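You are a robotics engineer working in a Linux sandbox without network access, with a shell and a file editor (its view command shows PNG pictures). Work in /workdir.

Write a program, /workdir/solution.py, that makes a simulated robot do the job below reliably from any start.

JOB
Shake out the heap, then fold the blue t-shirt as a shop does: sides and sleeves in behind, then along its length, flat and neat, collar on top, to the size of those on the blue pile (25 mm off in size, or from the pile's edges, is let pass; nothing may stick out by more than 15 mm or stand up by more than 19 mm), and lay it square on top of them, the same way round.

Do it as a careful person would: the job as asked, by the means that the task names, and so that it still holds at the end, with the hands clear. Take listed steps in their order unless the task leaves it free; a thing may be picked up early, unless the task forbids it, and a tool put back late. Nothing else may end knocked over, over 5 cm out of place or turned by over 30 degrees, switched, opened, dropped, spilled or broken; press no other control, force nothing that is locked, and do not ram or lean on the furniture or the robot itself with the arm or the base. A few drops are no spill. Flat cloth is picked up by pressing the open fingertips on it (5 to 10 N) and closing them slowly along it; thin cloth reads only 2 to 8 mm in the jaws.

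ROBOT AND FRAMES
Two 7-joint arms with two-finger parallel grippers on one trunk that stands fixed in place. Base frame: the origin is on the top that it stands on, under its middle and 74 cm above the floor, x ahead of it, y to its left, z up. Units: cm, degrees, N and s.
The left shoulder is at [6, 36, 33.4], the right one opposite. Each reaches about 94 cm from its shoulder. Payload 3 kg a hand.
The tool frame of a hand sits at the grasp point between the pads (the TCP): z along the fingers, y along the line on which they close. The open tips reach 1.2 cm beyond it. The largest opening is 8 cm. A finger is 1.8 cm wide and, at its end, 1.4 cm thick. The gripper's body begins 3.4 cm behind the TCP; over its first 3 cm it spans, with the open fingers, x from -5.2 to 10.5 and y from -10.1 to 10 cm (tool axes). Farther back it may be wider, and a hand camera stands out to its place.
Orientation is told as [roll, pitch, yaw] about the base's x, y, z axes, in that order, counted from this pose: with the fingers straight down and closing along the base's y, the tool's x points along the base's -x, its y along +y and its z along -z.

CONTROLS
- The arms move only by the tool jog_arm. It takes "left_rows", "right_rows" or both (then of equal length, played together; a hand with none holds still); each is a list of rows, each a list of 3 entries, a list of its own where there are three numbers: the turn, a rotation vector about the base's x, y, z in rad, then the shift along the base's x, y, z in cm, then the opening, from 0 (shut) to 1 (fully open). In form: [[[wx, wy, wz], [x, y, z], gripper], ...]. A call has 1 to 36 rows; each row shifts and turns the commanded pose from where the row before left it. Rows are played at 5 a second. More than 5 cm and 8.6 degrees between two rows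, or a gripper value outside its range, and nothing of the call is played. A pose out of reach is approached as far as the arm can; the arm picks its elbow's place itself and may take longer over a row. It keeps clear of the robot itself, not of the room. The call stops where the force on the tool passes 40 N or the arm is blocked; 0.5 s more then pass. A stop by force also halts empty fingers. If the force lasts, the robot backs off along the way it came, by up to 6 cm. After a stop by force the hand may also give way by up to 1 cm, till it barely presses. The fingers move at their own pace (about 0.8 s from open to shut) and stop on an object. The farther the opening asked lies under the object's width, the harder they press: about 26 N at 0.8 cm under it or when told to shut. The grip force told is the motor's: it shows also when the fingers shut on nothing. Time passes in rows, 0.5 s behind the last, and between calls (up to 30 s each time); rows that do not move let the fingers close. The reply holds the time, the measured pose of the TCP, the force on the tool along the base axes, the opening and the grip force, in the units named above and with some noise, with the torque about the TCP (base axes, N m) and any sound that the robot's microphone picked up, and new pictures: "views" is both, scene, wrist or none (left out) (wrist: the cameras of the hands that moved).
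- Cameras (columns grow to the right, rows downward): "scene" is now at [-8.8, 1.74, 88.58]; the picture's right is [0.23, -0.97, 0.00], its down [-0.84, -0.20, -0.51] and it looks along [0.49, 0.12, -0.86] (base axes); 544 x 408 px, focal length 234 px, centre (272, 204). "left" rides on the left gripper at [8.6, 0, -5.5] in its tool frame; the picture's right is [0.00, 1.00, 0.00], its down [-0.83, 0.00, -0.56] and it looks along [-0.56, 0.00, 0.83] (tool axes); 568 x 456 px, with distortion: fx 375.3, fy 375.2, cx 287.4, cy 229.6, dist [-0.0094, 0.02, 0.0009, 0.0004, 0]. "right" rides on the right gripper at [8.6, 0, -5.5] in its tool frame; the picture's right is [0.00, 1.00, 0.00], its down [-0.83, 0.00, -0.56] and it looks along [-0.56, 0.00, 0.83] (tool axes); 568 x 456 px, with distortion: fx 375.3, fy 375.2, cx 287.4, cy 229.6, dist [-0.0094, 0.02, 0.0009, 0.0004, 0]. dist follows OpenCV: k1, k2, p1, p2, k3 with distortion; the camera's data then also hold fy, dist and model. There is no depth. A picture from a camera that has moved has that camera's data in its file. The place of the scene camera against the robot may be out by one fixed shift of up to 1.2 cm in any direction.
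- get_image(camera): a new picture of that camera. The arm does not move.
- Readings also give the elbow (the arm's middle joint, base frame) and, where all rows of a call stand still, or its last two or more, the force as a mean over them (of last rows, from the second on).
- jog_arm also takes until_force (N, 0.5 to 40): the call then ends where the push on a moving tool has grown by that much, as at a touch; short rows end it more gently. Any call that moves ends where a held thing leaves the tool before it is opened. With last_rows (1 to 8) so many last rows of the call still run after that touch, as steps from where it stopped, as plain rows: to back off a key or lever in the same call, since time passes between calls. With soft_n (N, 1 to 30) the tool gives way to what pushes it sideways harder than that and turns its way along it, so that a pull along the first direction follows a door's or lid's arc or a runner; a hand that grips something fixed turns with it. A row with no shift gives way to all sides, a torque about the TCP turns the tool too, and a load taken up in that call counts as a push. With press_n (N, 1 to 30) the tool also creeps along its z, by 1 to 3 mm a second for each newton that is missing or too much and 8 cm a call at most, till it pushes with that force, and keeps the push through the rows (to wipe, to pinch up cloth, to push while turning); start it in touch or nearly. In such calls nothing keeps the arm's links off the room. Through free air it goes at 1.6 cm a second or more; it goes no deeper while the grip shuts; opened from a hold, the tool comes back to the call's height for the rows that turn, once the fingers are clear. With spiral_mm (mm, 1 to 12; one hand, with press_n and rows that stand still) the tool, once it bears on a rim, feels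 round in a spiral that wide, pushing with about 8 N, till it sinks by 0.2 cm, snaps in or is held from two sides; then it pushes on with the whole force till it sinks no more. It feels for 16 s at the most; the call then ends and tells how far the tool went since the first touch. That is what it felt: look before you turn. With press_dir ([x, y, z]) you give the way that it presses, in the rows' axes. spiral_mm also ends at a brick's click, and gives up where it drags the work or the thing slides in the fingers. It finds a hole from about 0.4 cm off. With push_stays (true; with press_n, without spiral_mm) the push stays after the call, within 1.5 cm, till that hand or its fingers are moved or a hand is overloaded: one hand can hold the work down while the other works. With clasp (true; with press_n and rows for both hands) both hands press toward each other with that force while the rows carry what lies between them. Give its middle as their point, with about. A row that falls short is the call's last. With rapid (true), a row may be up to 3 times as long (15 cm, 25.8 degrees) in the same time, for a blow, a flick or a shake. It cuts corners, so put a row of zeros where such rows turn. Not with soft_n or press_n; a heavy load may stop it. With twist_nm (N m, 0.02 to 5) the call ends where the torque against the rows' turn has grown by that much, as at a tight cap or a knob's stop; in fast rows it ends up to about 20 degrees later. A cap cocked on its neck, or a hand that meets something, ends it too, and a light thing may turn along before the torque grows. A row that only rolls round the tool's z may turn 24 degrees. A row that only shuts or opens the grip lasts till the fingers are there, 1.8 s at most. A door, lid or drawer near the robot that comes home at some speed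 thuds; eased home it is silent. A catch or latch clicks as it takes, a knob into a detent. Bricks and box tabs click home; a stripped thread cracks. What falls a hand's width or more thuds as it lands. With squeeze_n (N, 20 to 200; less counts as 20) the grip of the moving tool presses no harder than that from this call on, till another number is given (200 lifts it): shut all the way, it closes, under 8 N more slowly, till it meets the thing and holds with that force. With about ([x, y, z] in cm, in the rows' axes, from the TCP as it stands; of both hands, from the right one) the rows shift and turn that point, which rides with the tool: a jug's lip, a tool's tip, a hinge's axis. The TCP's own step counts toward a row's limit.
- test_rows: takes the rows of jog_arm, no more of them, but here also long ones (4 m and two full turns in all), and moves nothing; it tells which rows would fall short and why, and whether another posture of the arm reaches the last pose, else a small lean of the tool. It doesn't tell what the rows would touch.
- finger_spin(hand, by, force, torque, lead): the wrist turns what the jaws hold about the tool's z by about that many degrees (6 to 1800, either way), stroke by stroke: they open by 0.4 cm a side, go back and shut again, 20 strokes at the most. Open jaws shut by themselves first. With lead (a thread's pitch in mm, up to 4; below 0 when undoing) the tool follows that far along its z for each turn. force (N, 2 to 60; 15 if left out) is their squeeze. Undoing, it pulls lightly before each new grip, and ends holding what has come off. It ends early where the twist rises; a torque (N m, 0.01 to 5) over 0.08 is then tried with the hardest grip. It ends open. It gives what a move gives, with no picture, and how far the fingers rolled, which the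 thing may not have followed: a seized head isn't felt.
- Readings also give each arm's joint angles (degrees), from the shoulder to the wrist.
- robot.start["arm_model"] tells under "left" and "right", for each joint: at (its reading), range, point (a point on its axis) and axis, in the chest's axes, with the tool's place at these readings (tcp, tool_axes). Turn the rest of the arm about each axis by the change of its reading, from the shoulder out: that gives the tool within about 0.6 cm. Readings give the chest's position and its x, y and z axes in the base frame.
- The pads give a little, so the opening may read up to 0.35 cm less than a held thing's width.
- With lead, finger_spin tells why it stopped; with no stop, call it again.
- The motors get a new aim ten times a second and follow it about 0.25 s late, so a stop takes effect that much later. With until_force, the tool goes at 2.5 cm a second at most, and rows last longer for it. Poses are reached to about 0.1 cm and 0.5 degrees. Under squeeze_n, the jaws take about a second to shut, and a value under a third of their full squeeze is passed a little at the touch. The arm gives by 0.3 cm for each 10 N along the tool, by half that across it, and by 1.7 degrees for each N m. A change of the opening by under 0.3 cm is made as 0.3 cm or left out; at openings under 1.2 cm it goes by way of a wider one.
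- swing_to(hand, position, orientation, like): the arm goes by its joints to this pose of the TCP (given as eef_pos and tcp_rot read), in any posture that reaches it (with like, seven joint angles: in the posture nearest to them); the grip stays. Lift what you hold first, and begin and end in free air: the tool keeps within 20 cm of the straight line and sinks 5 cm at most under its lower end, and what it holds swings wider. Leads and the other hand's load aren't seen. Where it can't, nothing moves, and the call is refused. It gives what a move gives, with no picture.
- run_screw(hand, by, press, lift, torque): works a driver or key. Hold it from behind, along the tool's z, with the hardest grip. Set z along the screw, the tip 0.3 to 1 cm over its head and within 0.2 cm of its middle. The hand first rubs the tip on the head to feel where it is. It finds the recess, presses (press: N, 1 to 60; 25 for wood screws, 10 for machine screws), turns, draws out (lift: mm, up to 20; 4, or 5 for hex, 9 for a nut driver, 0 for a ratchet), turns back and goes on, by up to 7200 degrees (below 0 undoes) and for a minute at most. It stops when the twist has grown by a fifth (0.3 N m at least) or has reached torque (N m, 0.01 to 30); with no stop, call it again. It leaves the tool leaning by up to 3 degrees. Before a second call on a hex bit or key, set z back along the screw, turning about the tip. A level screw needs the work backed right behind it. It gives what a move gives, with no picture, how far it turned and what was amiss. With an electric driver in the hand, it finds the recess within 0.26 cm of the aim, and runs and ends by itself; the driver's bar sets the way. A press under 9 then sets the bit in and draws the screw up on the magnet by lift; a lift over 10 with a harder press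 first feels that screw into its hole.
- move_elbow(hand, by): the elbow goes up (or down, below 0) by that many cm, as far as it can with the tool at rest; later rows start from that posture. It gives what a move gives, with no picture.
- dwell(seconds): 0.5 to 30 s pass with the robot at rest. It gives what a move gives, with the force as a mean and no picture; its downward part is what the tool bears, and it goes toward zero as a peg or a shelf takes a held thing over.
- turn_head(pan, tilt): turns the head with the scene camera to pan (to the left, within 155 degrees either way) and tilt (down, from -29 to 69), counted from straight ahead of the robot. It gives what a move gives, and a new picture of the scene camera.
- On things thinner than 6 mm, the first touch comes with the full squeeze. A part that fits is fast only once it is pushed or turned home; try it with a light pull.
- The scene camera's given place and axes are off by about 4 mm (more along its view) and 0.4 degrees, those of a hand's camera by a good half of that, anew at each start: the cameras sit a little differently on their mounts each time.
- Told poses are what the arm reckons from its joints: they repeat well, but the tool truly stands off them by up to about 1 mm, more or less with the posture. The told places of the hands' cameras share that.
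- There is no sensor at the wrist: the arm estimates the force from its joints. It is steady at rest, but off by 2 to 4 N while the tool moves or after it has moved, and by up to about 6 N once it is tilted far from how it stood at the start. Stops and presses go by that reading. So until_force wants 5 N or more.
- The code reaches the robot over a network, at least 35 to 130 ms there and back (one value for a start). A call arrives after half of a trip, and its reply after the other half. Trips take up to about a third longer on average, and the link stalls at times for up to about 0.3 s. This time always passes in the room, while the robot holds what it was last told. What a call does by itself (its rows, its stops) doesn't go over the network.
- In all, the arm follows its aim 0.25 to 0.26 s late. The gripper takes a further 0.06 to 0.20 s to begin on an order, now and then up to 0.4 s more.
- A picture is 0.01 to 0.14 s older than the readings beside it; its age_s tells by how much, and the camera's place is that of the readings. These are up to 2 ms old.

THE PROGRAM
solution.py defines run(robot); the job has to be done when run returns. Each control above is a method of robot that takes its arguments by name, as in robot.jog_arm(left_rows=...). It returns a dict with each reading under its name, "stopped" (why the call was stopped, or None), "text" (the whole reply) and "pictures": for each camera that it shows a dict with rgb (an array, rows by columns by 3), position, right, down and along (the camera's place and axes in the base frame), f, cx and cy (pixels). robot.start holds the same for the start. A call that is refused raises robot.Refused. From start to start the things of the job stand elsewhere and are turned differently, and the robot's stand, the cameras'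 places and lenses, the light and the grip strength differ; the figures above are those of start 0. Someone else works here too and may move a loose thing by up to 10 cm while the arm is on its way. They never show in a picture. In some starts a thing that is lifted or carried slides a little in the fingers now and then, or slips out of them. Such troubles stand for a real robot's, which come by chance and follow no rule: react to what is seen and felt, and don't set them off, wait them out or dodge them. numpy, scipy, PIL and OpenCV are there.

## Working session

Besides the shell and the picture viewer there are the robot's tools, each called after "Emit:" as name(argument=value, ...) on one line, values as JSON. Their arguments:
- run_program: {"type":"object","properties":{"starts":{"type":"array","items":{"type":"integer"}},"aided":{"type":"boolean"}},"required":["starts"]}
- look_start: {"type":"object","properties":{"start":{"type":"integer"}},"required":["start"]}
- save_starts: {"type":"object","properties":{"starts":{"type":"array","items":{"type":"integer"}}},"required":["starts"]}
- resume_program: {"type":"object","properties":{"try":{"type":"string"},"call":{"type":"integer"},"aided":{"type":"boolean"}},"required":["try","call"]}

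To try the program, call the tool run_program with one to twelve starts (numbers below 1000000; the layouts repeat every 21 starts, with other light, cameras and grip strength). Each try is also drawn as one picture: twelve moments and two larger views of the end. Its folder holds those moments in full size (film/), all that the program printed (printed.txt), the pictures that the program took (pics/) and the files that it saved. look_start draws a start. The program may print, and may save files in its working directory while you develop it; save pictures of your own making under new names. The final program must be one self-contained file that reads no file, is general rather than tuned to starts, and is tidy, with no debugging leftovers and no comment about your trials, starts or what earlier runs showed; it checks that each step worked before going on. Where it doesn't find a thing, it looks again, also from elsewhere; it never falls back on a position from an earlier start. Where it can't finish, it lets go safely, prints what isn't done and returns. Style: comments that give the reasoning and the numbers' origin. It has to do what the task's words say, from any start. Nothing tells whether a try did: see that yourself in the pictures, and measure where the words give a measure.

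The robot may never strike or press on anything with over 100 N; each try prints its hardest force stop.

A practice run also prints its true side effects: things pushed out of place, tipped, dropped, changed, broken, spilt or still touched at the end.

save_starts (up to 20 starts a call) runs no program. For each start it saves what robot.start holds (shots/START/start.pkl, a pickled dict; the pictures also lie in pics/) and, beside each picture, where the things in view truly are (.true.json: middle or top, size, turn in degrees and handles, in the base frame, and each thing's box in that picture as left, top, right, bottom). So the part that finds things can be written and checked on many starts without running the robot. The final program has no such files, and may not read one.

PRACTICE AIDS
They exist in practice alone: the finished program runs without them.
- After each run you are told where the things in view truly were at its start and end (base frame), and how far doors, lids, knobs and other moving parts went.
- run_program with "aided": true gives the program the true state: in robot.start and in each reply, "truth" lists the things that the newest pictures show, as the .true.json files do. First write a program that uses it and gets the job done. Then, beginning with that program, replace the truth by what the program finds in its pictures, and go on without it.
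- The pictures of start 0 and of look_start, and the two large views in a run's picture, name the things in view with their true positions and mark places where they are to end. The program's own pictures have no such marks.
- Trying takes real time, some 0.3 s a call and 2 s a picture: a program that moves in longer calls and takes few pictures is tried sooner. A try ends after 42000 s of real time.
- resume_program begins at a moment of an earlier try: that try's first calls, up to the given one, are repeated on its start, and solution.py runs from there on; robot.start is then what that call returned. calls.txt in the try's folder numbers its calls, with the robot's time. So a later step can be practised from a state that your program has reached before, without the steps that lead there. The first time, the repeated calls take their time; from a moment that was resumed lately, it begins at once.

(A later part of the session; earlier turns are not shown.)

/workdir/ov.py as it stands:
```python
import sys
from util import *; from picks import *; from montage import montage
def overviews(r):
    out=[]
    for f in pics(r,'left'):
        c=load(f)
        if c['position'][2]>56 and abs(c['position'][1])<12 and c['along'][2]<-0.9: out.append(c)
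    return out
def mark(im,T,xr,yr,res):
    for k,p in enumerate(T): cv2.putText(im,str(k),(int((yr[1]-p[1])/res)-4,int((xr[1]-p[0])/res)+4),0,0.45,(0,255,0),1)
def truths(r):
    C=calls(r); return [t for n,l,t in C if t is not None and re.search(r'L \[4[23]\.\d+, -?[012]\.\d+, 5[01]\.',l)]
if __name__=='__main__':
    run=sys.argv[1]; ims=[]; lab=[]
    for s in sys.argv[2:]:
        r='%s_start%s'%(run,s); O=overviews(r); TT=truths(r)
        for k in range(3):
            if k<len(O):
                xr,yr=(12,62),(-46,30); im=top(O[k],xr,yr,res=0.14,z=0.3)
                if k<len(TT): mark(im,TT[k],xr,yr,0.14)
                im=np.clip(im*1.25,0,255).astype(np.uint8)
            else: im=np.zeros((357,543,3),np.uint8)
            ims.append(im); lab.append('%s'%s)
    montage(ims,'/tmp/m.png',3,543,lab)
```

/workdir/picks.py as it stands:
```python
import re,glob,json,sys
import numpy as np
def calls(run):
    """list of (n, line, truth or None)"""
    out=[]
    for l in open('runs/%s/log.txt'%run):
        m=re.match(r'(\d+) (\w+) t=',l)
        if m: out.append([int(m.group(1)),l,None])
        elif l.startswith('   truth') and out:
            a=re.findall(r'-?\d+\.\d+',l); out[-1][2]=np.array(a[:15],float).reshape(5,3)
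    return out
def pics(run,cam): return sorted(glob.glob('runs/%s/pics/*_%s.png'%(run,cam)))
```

View /tmp/m.png

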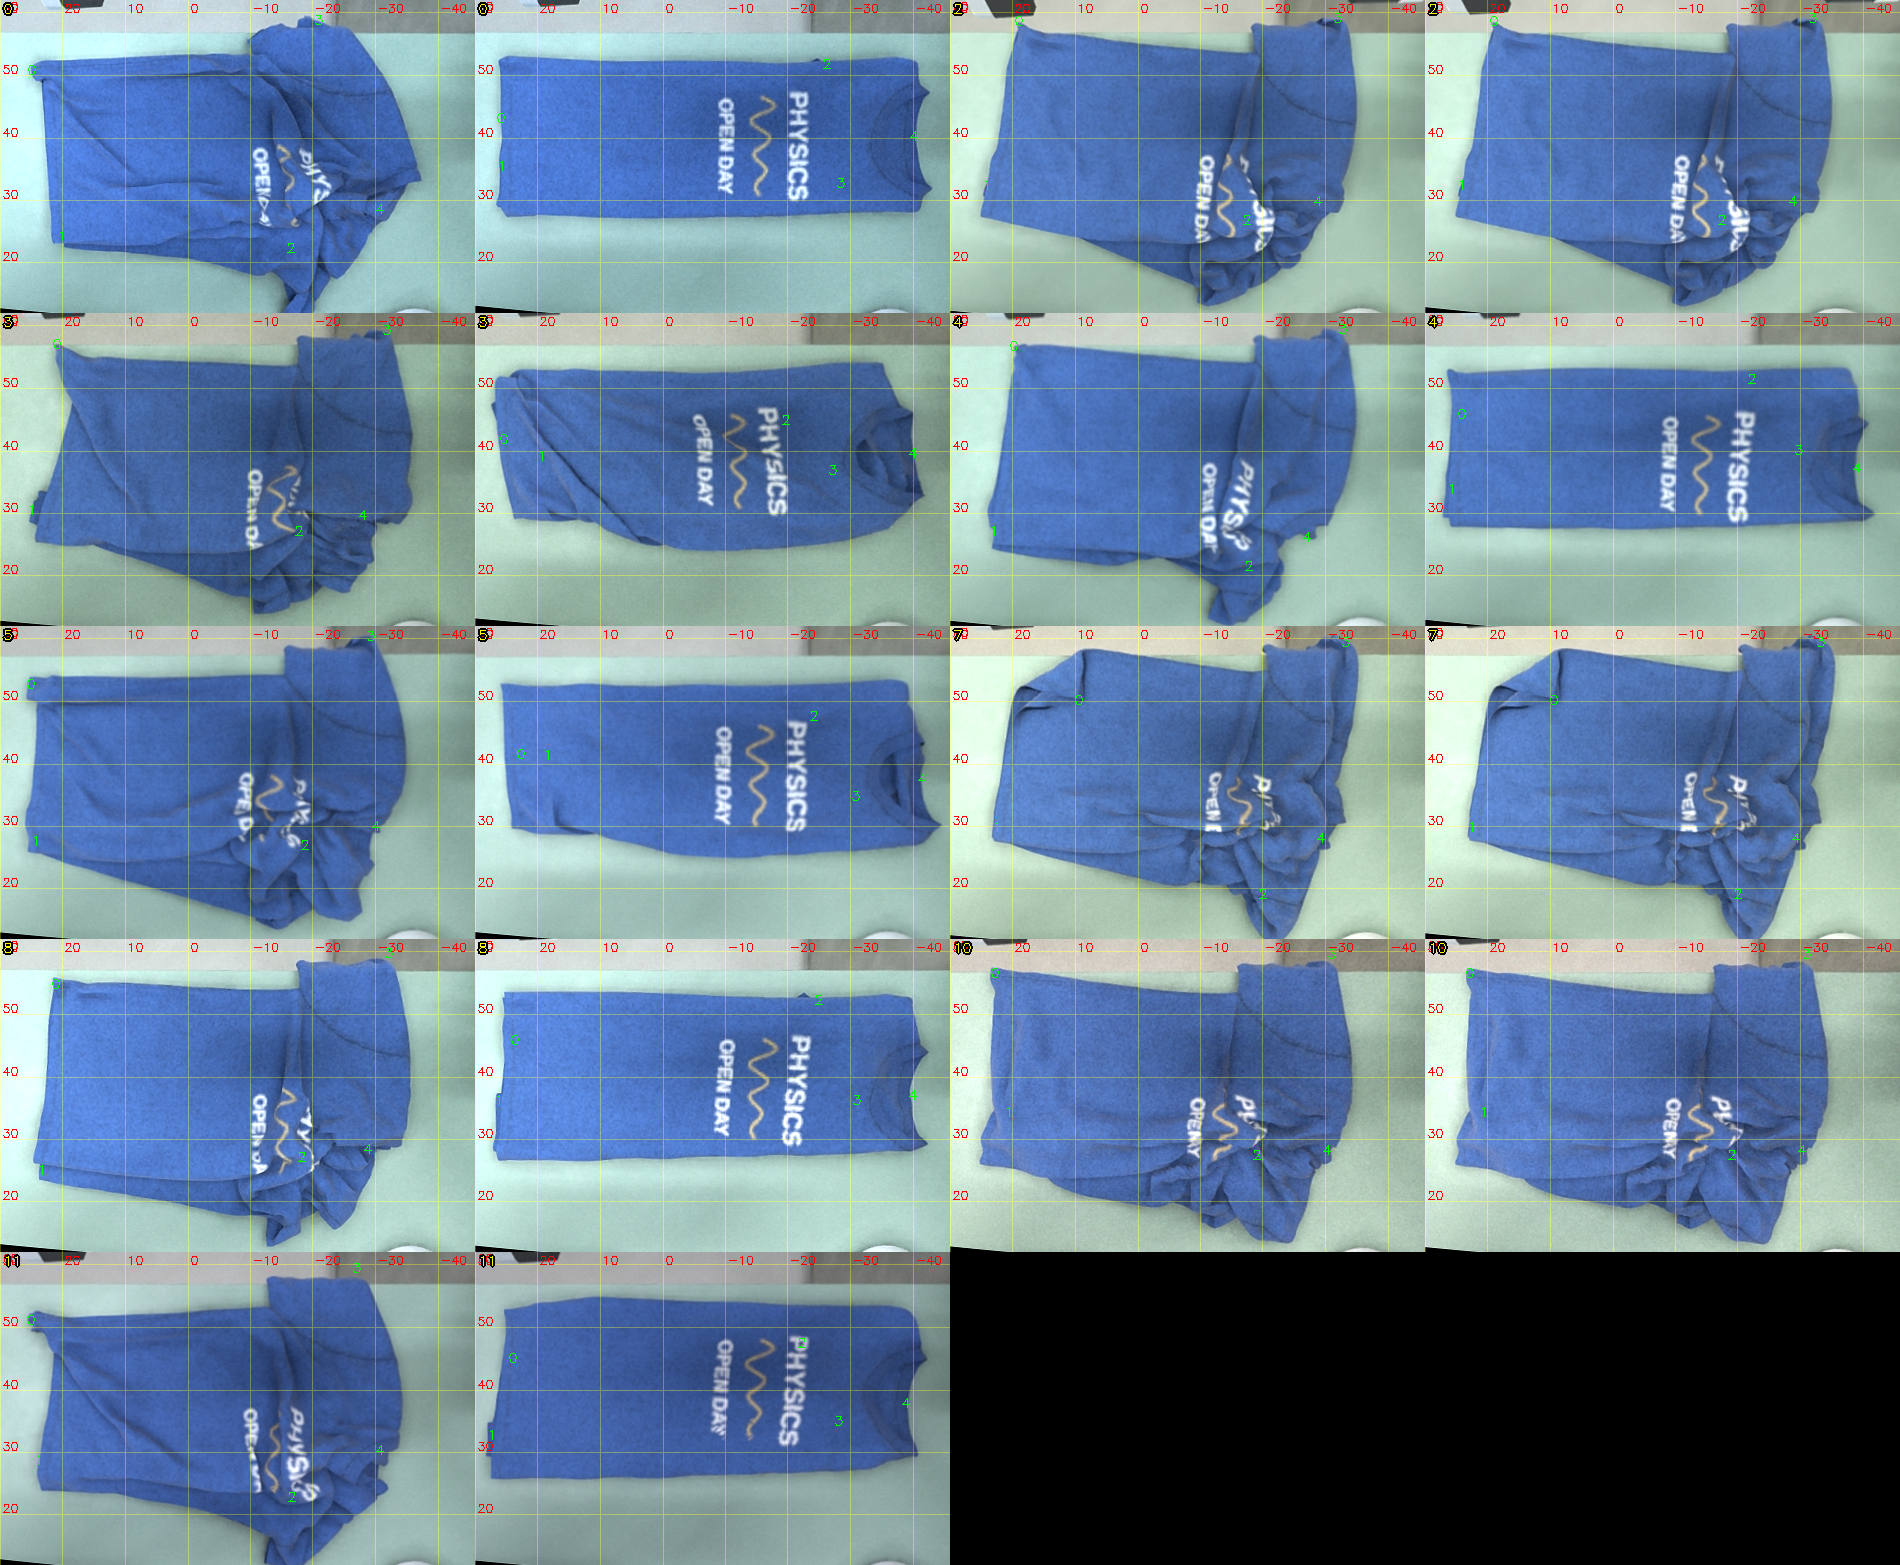

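```bash
cd /workdir; cat t/see.py | head -50; for s in 0 3 5; do echo ---- $s; ./lg 017_start$s 230 | sed -n '/== lay_face_up/,/STEREO\|Attempt/p' | head -48; done
```

```text
import sys,re,glob,time,pickle; sys.path.insert(0,'/workdir')
import numpy as np, core
from core import *
from util import load
from ov import overviews
from picks import pics
np.set_printoptions(precision=1,suppress=True)
Rect.__repr__=lambda s:'Rect(%.1f %.1f a=%.1f %.1fx%.1f)'%(*s.centre,s.angle,s.length,s.width)
class Fake(Bot):
    def __init__(s,state,left=None): s.state=state; s.flaws=[]; s.pile=None; s.left=left; s.grip=both(lambda h:0); s.looks=[]
    def move(s,**k):
        if k.get('views'): s.state={'pictures':{'left':s.left}}; s.looks.append(np.round(k['left'][0][:2]) if isinstance(k['left'],tuple) else None)
if __name__=='__main__':
  for k in range(12):
    r='014_start%d'%k; b=Fake({'pictures':{'scene':load('runs/%s/pics/001_scene.png'%r)}},load('runs/%s/pics/002_left.png'%r))
    t=time.time(); b.pile=find_pile(b); print(k,b.pile,b.looks,'%.2fs'%(time.time()-t),fit_outline(View(b.left,PILE_TOP).cloth,b.pile))
    O=overviews(r)
    for f,c in zip((fold_line,see_strip),O):
        b.left=c; b.flaws=[]; t=time.time()
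        try: print('   ',f.__name__,f(b),b.flaws,'%.2fs'%(time.time()-t))
        except Failed as e: print('   ',f.__name__,'FAILED',e)
    L=open('runs/%s/log.txt'%r).read().split('\n'); H=[]
    for l in L:
        m=re.match(r'(\d+) (\w+) t=([\d.]+) real=(\d+) L (\[.*?\]) .* R (\[.*?\]) ',l)
        if m: last=(eval(m[5]),eval(m[6]))
        if l.startswith('hang'): H.append((l[:40],last))
    for name,(A,B) in H:
        best=None
        for f in pics(r,'scene'):
            b.state={'pictures':{'scene':load(f)},'left_eef_pos':A,'right_eef_pos':B}
            try: top,d,ink=hanging_outline(b)
            except Failed: continue
            sc=top[3:8].sum()+top[-8:-3].sum()
            if best is None or sc<best[0]: best=(sc,np.median(top[35:66]),ink,d[5::10])
        print('   ',name,'sag %.1f ink %.3f'%best[1:3],best[3])
  b=Fake({},load('runs/016_start3/pics/074_left.png')); b.pile=Rect((35.1,51.9),1.7,35.3,27.6)
  print(see_packet(b,Rect((40,-25),90,34.3,25)),b.flaws)
  b=Fake({},load('runs/016_start3/pics/107_left.png')); b.pile=Rect((32.4,32.5),64.3,35.3,27.6)
  check_stack(b,np.array([2.0,0])); print(b.flaws)
---- 0
== lay_face_up
28 swing_to t=65.0 real=22 L [47.04,24.22,59.98] [-12,-20,-88] 0.35 F [-0.7,-0.9,0.4] R [46.91,-30.35,69.55] [9,-21,89] 0.52 F [1.6,5.3,-1.9] 
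   truth [[46.7,24.1,58.9],[48.1,21.5,16.8],[51.2,-17.0,4.0],[46.8,-31.4,68.3]] [46.3,-31.3,33.2] 0.09 71.0
29 jog_arm t=70.2 real=95 L [48.09,24.23,3.07] [-25,0,-90] 0.35 F [-0.5,-2.2,1.2] R [57.97,-30.34,3.11] [25,0,90] 0.52 F [-0.7,6.2,-0.8] 
   truth [[47.6,24.5,2.2],[24.2,20.1,0.1],[22.3,-16.5,0.1],[57.5,-31.7,2.3]] [26.4,-29.3,2.3] 0.56 6.6
30 jog_arm t=72.2 real=27 L [50.99,24.31,15.1] [-25,0,-90] 4.06 F [0.3,2.2,-0.1] R [60.98,-30.42,15.11] [25,0,90] 4.0 F [-0.3,2.9,-1.6] 
   truth [[50.8,25.0,1.7],[24.2,20.1,0.1],[22.3,-16.5,0.1],[58.8,-21.0,-2.6]] [28.5,-30.7,2.5] 0.56 6.5
== fold_sides
== fold_line
31 jog_arm t=75.1 real=12 L [43.08,0.04,50.9] [-9,28,-5] 8.0 F [0.4,4.0,3.2] R [50.02,-38.01,26.05] [10,0,90] 8.0 F [0.1,1.9,-1.8] 
   truth [[50.8,25.0,1.6],[24.2,20.1,0.1],[22.3,-16.5,0.1],[58.8,-21.0,-2.6]] [28.5,-30.7,2.5] 0.56 6.5
--> fold_line {'left': array([42.8,23. ]),'right': array([ 40. ,-35.5])} 
32 jog_arm t=77.0 real=1 L [42.8,21.33,21.97] [0,0,-90] 4.61 F [0.3,0.7,0.3] R [40.04,-33.93,21.92] [0,0,90] 4.61 F [-0.2,1.6,-1.4] 
   truth [[50.8,25.0,1.6],[24.2,20.1,0.1],[22.3,-16.5,0.1],[58.8,-21.0,-2.6]] [28.5,-30.7,2.5] 0.56 6.5
== pinch {'left': ([np.float64(42.8),np.float64(21.4),1.2],array([[-0., 1., 0.],
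       [ 1., 0., 0.],
       [ 0., 0.,-1.]])),'right': ([np.float64(40.05),np.float64(-33.9),1.2],array([[-0.,-1., 0.],
       [-1., 0., 0.],
       [ 0., 0.,-1.]]))} 0.58
33 jog_arm t=78.1 real=1 L [42.75,21.4,8.26] [0,0,-90] 4.61 F [-0.2,1.3,0.6] R [40.01,-33.84,8.36] [4,10,90] 4.61 F [-0.9,3.1,-0.9] 
   truth [[50.8,25.0,1.6],[24.2,20.1,0.1],[22.3,-16.5,0.1],[58.8,-21.0,-2.6]] [28.5,-30.7,2.5] 0.56 6.5
34 jog_arm t=79.5 real=12 L [42.9,21.44,1.51] [0,0,-90] 4.61 F [0.9,2.1,4.1] R [40.09,-33.86,1.66] [0,10,90] 4.61 F [-0.2,3.2,1.7] stopped in row 3 (right hand): the force on the tool passed its limit at 56 N (the readings are fro
   truth [[50.8,25.0,1.6],[24.2,20.1,0.1],[22.3,-16.5,0.1],[58.8,-21.3,-2.6]] [28.6,-30.8,2.4] 0.57 6.5
35 jog_arm t=85.1 real=70 L [42.95,21.39,1.49] [0,0,-90] 0.49 F [0.2,2.3,6.3] R [40.13,-33.84,1.66] [0,10,90] 0.35 F [0.4,3.2,3.8] 
   truth [[49.7,25.4,1.5],[25.0,20.4,0.2],[22.3,-16.5,0.1],[59.2,-26.4,-1.9]] [30.6,-31.8,1.9] 0.56 6.6
--> pinch None [('left',array([43. ,21.4, 1.5]),0.49,6.3),('right',array([ 40.1,-33.8,  1.7]),0.35,3.8)]
36 jog_arm t=88.7 real=51 L [48.22,20.69,51.96] [-5,0,-90] 0.46 F [0.5,0.8,0.2] R [48.28,-34.62,51.94] [5,0,90] 0.35 F [0.6,1.6,-2.7] 
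   truth [[50.5,24.6,42.5],[49.1,25.8,17.0],[45.7,-27.7,2.5],[51.3,-29.5,30.1]] [47.8,-37.2,38.7] 0.16 52.2
37 jog_arm t=91.2 real=26 L [48.2,24.94,51.93] [-5,0,-90] 0.46 F [0.7,-1.3,1.0] R [48.3,-38.95,51.91] [5,0,90] 0.35 F [2.3,4.9,-2.2] 
   truth [[49.3,26.1,41.3],[47.1,25.9,16.4],[47.6,-26.4,3.7],[49.7,-28.1,31.2]] [48.3,-39.9,38.6] 0.09 52.2
38 jog_arm t=95.4 real=57 L [52.31,24.63,2.46] [-30,0,-90] 0.46 F [0.2,1.7,2.4] R [52.31,-38.57,2.42] [30,0,90] 0.35 F [-1.6,3.0,-1.4] 
   truth [[43.1,26.1,0.2],[35.3,25.7,0.1],[51.5,-26.4,0.1],[32.6,-28.5,0.5]] [40.2,-40.2,0.2] 0.47 2.9
39 jog_arm t=97.6 real=28 L [57.28,24.58,14.47] [-30,0,-90] 2.75 F [1.2,2.9,-0.3] R [57.23,-38.59,14.51] [30,0,90] 2.84 F [-0.2,4.1,-1.1] 
   truth [[43.1,26.0,0.2],[35.3,25.7,0.2],[51.6,-26.3,0.1],[32.6,-28.5,0.5]] [40.1,-40.2,0.2] 0.48 2.7
== see_strip
40 jog_arm t=100.8 real=3 L [43.21,0.07,51.0] [-9,27,-5] 7.97 F [0.9,2.7,0.8] R [50.14,-38.01,25.93] [10,0,90] 8.0 F [0.1,2.2,-3.2] 
   truth [[43.1,26.0,0.2],[35.3,25.7,0.2],[51.6,-26.3,0.1],[32.6,-28.5,0.5]] [40.1,-40.2,0.2] 0.48 2.7
PRINT FLAW the shirt is not as wide as the pile
41 jog_arm t=102.0 real=2 L [46.29,-15.81,41.79] [-16,22,-8] 7.97 F [1.1,2.5,1.0] R [50.11,-38.06,25.95] [10,0,90] 8.0 F [0.4,0.4,-3.1] 
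   truth [[43.1,26.0,0.2],[35.3,25.7,0.2],[51.6,-26.3,0.1],[32.6,-28.5,0.5]] [40.1,-40.2,0.2] 0.48 2.7
PRINT Attempt 1 failed: a hand did not get where it was sent
---- 3
== lay_face_up
28 swing_to t=69.7 real=12 L [46.9,24.39,59.97] [-13,-20,-88] 0.44 F [-0.4,-1.5,-4.3] R [46.86,-30.28,69.81] [9,-21,89] 0.41 F [0.6,2.7,-0.1] 
   truth [[46.9,25.8,59.4],[47.1,26.0,22.9],[50.2,-18.0,2.3],[46.7,-31.6,69.0]] [46.1,-31.1,32.8] 0.1 71.4
29 jog_arm t=74.9 real=86 L [48.07,24.43,3.06] [-25,0,-90] 0.44 F [-1.4,-1.8,-2.5] R [57.92,-30.18,3.03] [25,0,90] 0.44 F [-1.4,2.3,-0.2] 
   truth [[48.1,26.0,3.0],[30.3,24.9,0.2],[27.0,-17.8,0.1],[57.7,-32.0,2.9]] [29.6,-27.9,2.2] 0.53 7.0
30 jog_arm t=77.5 real=32 L [51.11,24.45,15.06] [-25,0,-90] 4.03 F [-1.0,0.6,-1.7] R [61.1,-30.21,14.86] [25,0,90] 4.03 F [1.1,-0.1,0.3] 
   truth [[57.0,20.9,1.3],[30.4,24.9,0.2],[27.0,-17.8,0.1],[59.2,-31.9,0.1]] [29.6,-28.0,2.1] 0.56 7.1
== fold_sides
== fold_line
31 jog_arm t=80.5 real=9 L [43.06,0.05,50.95] [-9,28,-5] 7.99 F [-1.0,-0.5,-0.5] R [50.01,-37.97,26.04] [10,0,90] 7.99 F [0.4,1.6,0.5] 
   truth [[57.0,20.9,1.3],[30.4,24.9,0.2],[27.0,-17.8,0.1],[59.2,-31.9,0.1]] [29.6,-28.0,2.1] 0.56 7.1
--> fold_line {'left': array([45. ,19.2]),'right': array([ 38.8,-35.5])} 
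32 jog_arm t=83.2 real=2 L [45.02,17.61,22.04] [0,0,-90] 4.59 F [-1.6,-2.0,0.0] R [38.77,-33.84,22.11] [4,0,90] 4.59 F [0.7,-1.2,1.1] 
   truth [[57.0,20.9,1.3],[30.4,24.9,0.2],[27.0,-17.8,0.1],[59.2,-31.9,0.1]] [29.6,-28.0,2.1] 0.56 7.1
== pinch {'left': ([np.float64(45.05),np.float64(17.65),1.2],array([[-0., 1., 0.],
       [ 1., 0., 0.],
       [ 0., 0.,-1.]])),'right': ([np.float64(38.8),np.float64(-33.9),1.2],array([[-0.,-1., 0.],
       [-1., 0., 0.],
       [ 0., 0.,-1.]]))} 0.58
33 jog_arm t=84.4 real=1 L [45.06,17.66,8.2] [0,0,-90] 4.59 F [-0.5,-2.3,0.3] R [38.72,-33.83,8.48] [4,20,92] 4.59 F [-0.9,-0.2,2.8] 
   truth [[57.0,20.9,1.3],[30.4,24.9,0.2],[27.0,-17.8,0.1],[59.2,-31.9,0.1]] [29.6,-28.0,2.1] 0.56 7.1
34 jog_arm t=85.8 real=11 L [45.15,17.6,1.71] [1,0,-90] 4.59 F [-1.8,-0.8,1.0] R [38.81,-33.96,1.75] [0,20,90] 4.59 F [-0.2,0.1,5.6] stopped in row 3 (right hand): the force on the tool passed its limit at 52 N (the readings are f
   truth [[56.7,21.1,1.3],[30.4,24.9,0.2],[27.0,-17.8,0.1],[59.2,-31.9,0.2]] [29.6,-28.2,2.0] 0.56 7.1
35 jog_arm t=88.3 real=36 L [45.18,17.52,1.7] [0,0,-90] 0.26 F [-1.3,-0.9,3.4] R [38.83,-33.94,1.74] [0,20,90] 0.33 F [0.2,0.6,7.1] 
   truth [[53.7,22.5,1.3],[30.4,24.9,0.2],[27.0,-17.8,0.1],[57.3,-33.4,1.0]] [29.7,-28.7,1.7] 0.55 7.0
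--> pinch None [('left',array([45.2,17.5, 1.7]),0.26,3.4),('right',array([ 38.8,-33.9,  1.7]),0.33,7.1)]
36 jog_arm t=92.0 real=51 L [47.87,18.93,52.0] [-5,0,-90] 0.22 F [-1.5,-0.5,-4.5] R [47.91,-33.05,51.96] [5,0,90] 0.33 F [1.6,-0.2,0.4] 
   truth [[49.0,22.2,40.3],[48.4,17.2,17.1],[46.3,-25.0,1.0],[53.1,-28.3,32.9]] [47.7,-35.8,36.4] 0.17 52.1
37 jog_arm t=95.2 real=35 L [47.8,24.79,51.97] [-5,0,-90] 0.22 F [1.2,-7.0,-2.2] R [47.93,-38.88,51.9] [5,0,90] 0.33 F [0.1,3.3,0.5] 
   truth [[49.0,24.9,40.3],[49.9,17.8,17.9],[43.4,-23.3,2.6],[53.2,-27.9,34.9]] [47.3,-39.1,35.7] 0.18 52.5
38 jog_arm t=99.5 real=55 L [52.41,24.56,2.48] [-30,0,-90] 0.22 F [-2.9,-3.5,-1.4] R [52.4,-38.52,2.36] [30,0,90] 0.33 F [-3.5,5.5,-0.4] 
   truth [[41.9,25.1,0.2],[39.0,19.2,0.2],[44.9,-21.9,0.1],[36.0,-28.7,0.7]] [37.6,-41.7,0.2] 0.51 4.5
39 jog_arm t=102.5 real=16 L [57.49,24.66,14.33] [-30,0,-90] 2.85 F [0.5,-1.0,-1.7] R [57.39,-38.6,14.45] [30,0,90] 2.85 F [-1.1,2.4,0.7] 
   truth [[41.8,25.4,0.2],[39.0,19.4,0.2],[44.8,-19.7,0.1],[36.8,-27.2,0.6]] [39.5,-40.0,0.2] 0.49 4.2
== see_strip
40 jog_arm t=105.1 real=3 L [42.9,-0.01,51.03] [-9,27,-5] 7.99 F [-0.6,0.8,-0.8] R [49.97,-37.93,26.02] [10,0,90] 7.99 F [0.7,3.3,0.7] 
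   truth [[41.8,25.4,0.2],[39.0,19.4,0.2],[44.8,-19.7,0.1],[36.8,-27.2,0.6]] [39.5,-40.0,0.2] 0.49 4.2
41 jog_arm t=106.6 real=2 L [46.37,-15.98,41.73] [-16,22,-8] 7.99 F [-0.2,-0.1,-3.7] R [49.97,-37.99,26.0] [10,0,90] 7.99 F [1.2,1.7,1.7] 
   truth [[41.8,25.4,0.2],[39.0,19.4,0.2],[44.8,-19.7,0.1],[36.8,-27.2,0.6]] [39.5,-40.0,0.2] 0.49 4.2
PRINT Attempt 1 failed: a hand did not get where it was sent
== lay_face_up
120 jog_arm t=307.4 real=112 L [48.11,24.07,3.06] [-25,0,-90] 0.48 F [-0.8,-10.3,-1.6] R [57.92,-29.93,3.09] [25,0,90] 0.63 F [-2.7,11.2,0.9] 
   truth [[47.8,23.1,2.5],[27.8,16.1,0.8],[22.6,-12.3,0.1],[56.9,-30.6,1.3]] [28.2,-25.3,2.0] 0.52 7.0
121 jog_arm t=310.4 real=43 L [51.12,24.31,14.95] [-25,0,-90] 3.96 F [1.9,-0.9,-1.8] R [60.99,-30.3,14.95] [25,0,90] 4.03 F [-1.6,1.0,-0.6] 
   truth [[53.4,3.4,2.9],[36.4,16.0,0.2],[22.6,-12.3,0.1],[55.3,-31.9,1.3]] [27.1,-24.9,0.8] 0.5 6.6
== fold_sides
== fold_line
122 jog_arm t=312.7 real=3 L [42.88,0.03,51.1] [-9,27,-5] 7.96 F [0.4,0.1,-1.9] R [50.08,-38.0,25.97] [10,0,90] 7.99 F [0.6,1.1,0.1] 
---- 5
== lay_face_up
28 swing_to t=69.8 real=15 L [46.94,24.37,60.02] [-13,-20,-88] 0.47 F [-0.1,-1.3,-1.8] R [46.97,-30.33,69.76] [8,-21,89] 0.4 F [0.6,1.9,-2.4] 
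   truth [[46.8,26.0,59.6],[50.5,25.5,19.2],[50.4,-18.9,2.2],[46.0,-31.9,69.2]] [46.3,-31.1,32.7] 0.09 71.7
29 jog_arm t=75.2 real=83 L [48.09,24.39,3.03] [-25,0,-90] 0.47 F [-3.0,-1.8,-1.0] R [57.91,-30.41,2.96] [25,0,90] 0.4 F [0.1,1.0,-0.3] 
   truth [[48.1,26.0,3.2],[27.6,24.3,0.2],[26.9,-18.7,0.1],[57.1,-32.2,3.3]] [29.9,-29.9,0.2] 0.57 5.5
30 jog_arm t=77.0 real=23 L [51.03,24.47,15.08] [-25,0,-90] 3.97 F [-2.2,-1.8,-1.2] R [60.96,-30.46,15.04] [25,0,90] 4.0 F [0.8,-0.1,-0.8] 
   truth [[52.7,25.1,0.7],[27.6,24.3,0.2],[26.9,-18.7,0.1],[60.3,-29.2,0.5]] [29.9,-30.0,0.2] 0.59 5.5
== fold_sides
== fold_line
31 jog_arm t=79.2 real=10 L [42.97,0.02,51.0] [-9,27,-5] 7.97 F [-1.1,-0.5,-0.7] R [50.06,-37.96,26.02] [10,0,90] 8.0 F [-0.2,-0.2,0.0] 
   truth [[52.7,25.1,0.7],[27.6,24.3,0.2],[26.9,-18.7,0.1],[60.3,-29.2,0.5]] [29.9,-30.0,0.2] 0.59 5.5
--> fold_line {'left': array([44. ,24.2]),'right': array([ 40.3,-34.8])} 
32 jog_arm t=81.1 real=1 L [44.07,22.61,21.94] [0,0,-90] 4.65 F [-1.6,-2.0,-3.1] R [40.2,-33.11,21.97] [0,0,90] 4.59 F [-0.4,-0.6,-0.1] 
   truth [[52.7,25.1,0.7],[27.6,24.3,0.2],[26.9,-18.7,0.1],[60.3,-29.2,0.5]] [29.9,-30.0,0.2] 0.59 5.5
== pinch {'left': ([np.float64(44.05),np.float64(22.65),1.2],array([[-0., 1., 0.],
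       [ 1., 0., 0.],
       [ 0., 0.,-1.]])),'right': ([np.float64(40.3),np.float64(-33.15),1.2],array([[-0.,-1., 0.],
       [-1., 0., 0.],
       [ 0., 0.,-1.]]))} 0.58
33 jog_arm t=82.8 real=1 L [44.06,22.63,8.24] [0,0,-90] 4.65 F [-2.8,-0.6,0.6] R [40.35,-33.16,8.27] [4,4,90] 4.59 F [-0.8,1.3,0.2] 
   truth [[52.7,25.1,0.7],[27.6,24.3,0.2],[26.9,-18.7,0.1],[60.3,-29.2,0.5]] [29.9,-30.0,0.2] 0.59 5.5
34 jog_arm t=83.9 real=9 L [44.04,22.71,1.44] [0,0,-90] 4.65 F [-2.0,-1.5,5.2] R [40.31,-33.13,1.55] [0,4,90] 4.62 F [-2.7,-1.7,12.2] 
   truth [[52.7,25.1,0.7],[27.6,24.3,0.2],[26.9,-18.7,0.1],[60.3,-29.4,0.6]] [29.7,-30.1,0.2] 0.59 5.5
35 jog_arm t=84.6 real=12 L [44.11,22.68,1.44] [0,0,-90] 2.73 F [-4.5,-1.9,7.6] R [40.29,-33.06,1.56] [1,4,90] 2.64 F [0.2,-2.5,12.7] stopped in row 1 (right hand): the force on the tool passed its limit at 55 N (the readings are 
   truth [[52.4,25.3,0.7],[27.6,24.3,0.2],[26.9,-18.7,0.1],[60.0,-30.0,0.5]] [29.6,-30.2,0.2] 0.59 5.5
36 jog_arm t=86.1 real=24 L [44.1,22.66,1.63] [0,0,-90] 0.25 F [-1.8,-2.3,0.1] R [40.24,-33.03,1.71] [0,4,90] 0.34 F [1.4,0.4,1.2] 
   truth [[52.1,25.6,0.7],[27.6,24.3,0.2],[26.9,-18.7,0.1],[58.7,-31.3,0.6]] [29.4,-30.4,0.2] 0.59 5.5
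--> pinch None [('left',array([44.1,22.7, 1.6]),0.25,0.1),('right',array([ 40.2,-33. ,  1.7]),0.34,1.2)]
37 jog_arm t=88.8 real=41 L [48.14,20.98,51.92] [-5,0,-90] 0.25 F [-1.4,-1.9,-2.1] R [48.12,-34.98,51.97] [5,0,90] 0.34 F [0.6,-0.4,-0.8] 
   truth [[49.1,21.5,39.3],[48.9,18.0,14.6],[46.6,-27.2,0.7],[53.2,-33.0,33.0]] [46.9,-38.8,36.4] 0.18 52.2
38 jog_arm t=91.2 real=22 L [48.07,24.98,51.99] [-5,0,-90] 0.25 F [-2.4,-2.6,-0.6] R [48.13,-38.98,51.93] [5,0,90] 0.34 F [-1.7,3.9,-1.5] 
   truth [[48.7,23.0,40.0],[49.7,17.6,15.5],[44.9,-25.6,1.6],[52.8,-31.0,33.7]] [46.4,-41.0,35.8] 0.17 52.1
39 jog_arm t=96.2 real=68 L [52.5,24.6,2.4] [-30,0,-90] 0.25 F [-2.9,-4.1,-2.3] R [52.34,-38.63,2.36] [30,0,90] 0.34 F [-2.4,1.5,1.3] 
   truth [[41.4,22.8,0.2],[41.2,18.5,0.2],[47.6,-24.8,0.1],[34.8,-31.2,1.6]] [37.5,-41.7,0.2] 0.49 3.7
40 jog_arm t=99.1 real=19 L [57.5,24.62,14.32] [-30,0,-90] 2.85 F [-1.2,-1.9,-1.8] R [57.37,-38.69,14.44] [30,0,90] 2.85 F [-0.9,0.1,-0.6] 
   truth [[41.4,22.7,0.2],[41.2,18.4,0.2],[47.5,-24.1,0.1],[34.8,-30.9,1.6]] [37.5,-41.5,0.2] 0.49 3.6
== see_strip
41 jog_arm t=101.5 real=2 L [42.92,0.07,51.04] [-9,27,-5] 7.94 F [-2.2,-1.0,-1.4] R [50.02,-38.0,26.02] [10,0,90] 8.0 F [0.7,1.9,-1.2] 
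   truth [[41.4,22.7,0.2],[41.2,18.4,0.2],[47.5,-24.1,0.1],[34.8,-30.9,1.6]] [37.5,-41.5,0.2] 0.49 3.6
42 jog_arm t=102.8 real=2 L [46.35,-15.89,41.83] [-16,22,-8] 7.94 F [-3.2,-1.0,-0.3] R [50.01,-38.0,25.99] [10,0,90] 8.0 F [-1.1,-0.7,0.4] 
   truth [[41.4,22.7,0.2],[41.2,18.4,0.2],[47.5,-24.1,0.1],[34.8,-30.9,1.6]] [37.5,-41.5,0.2] 0.49 3.6
PRINT Attempt 1 failed: a hand did not get where it was sent
```

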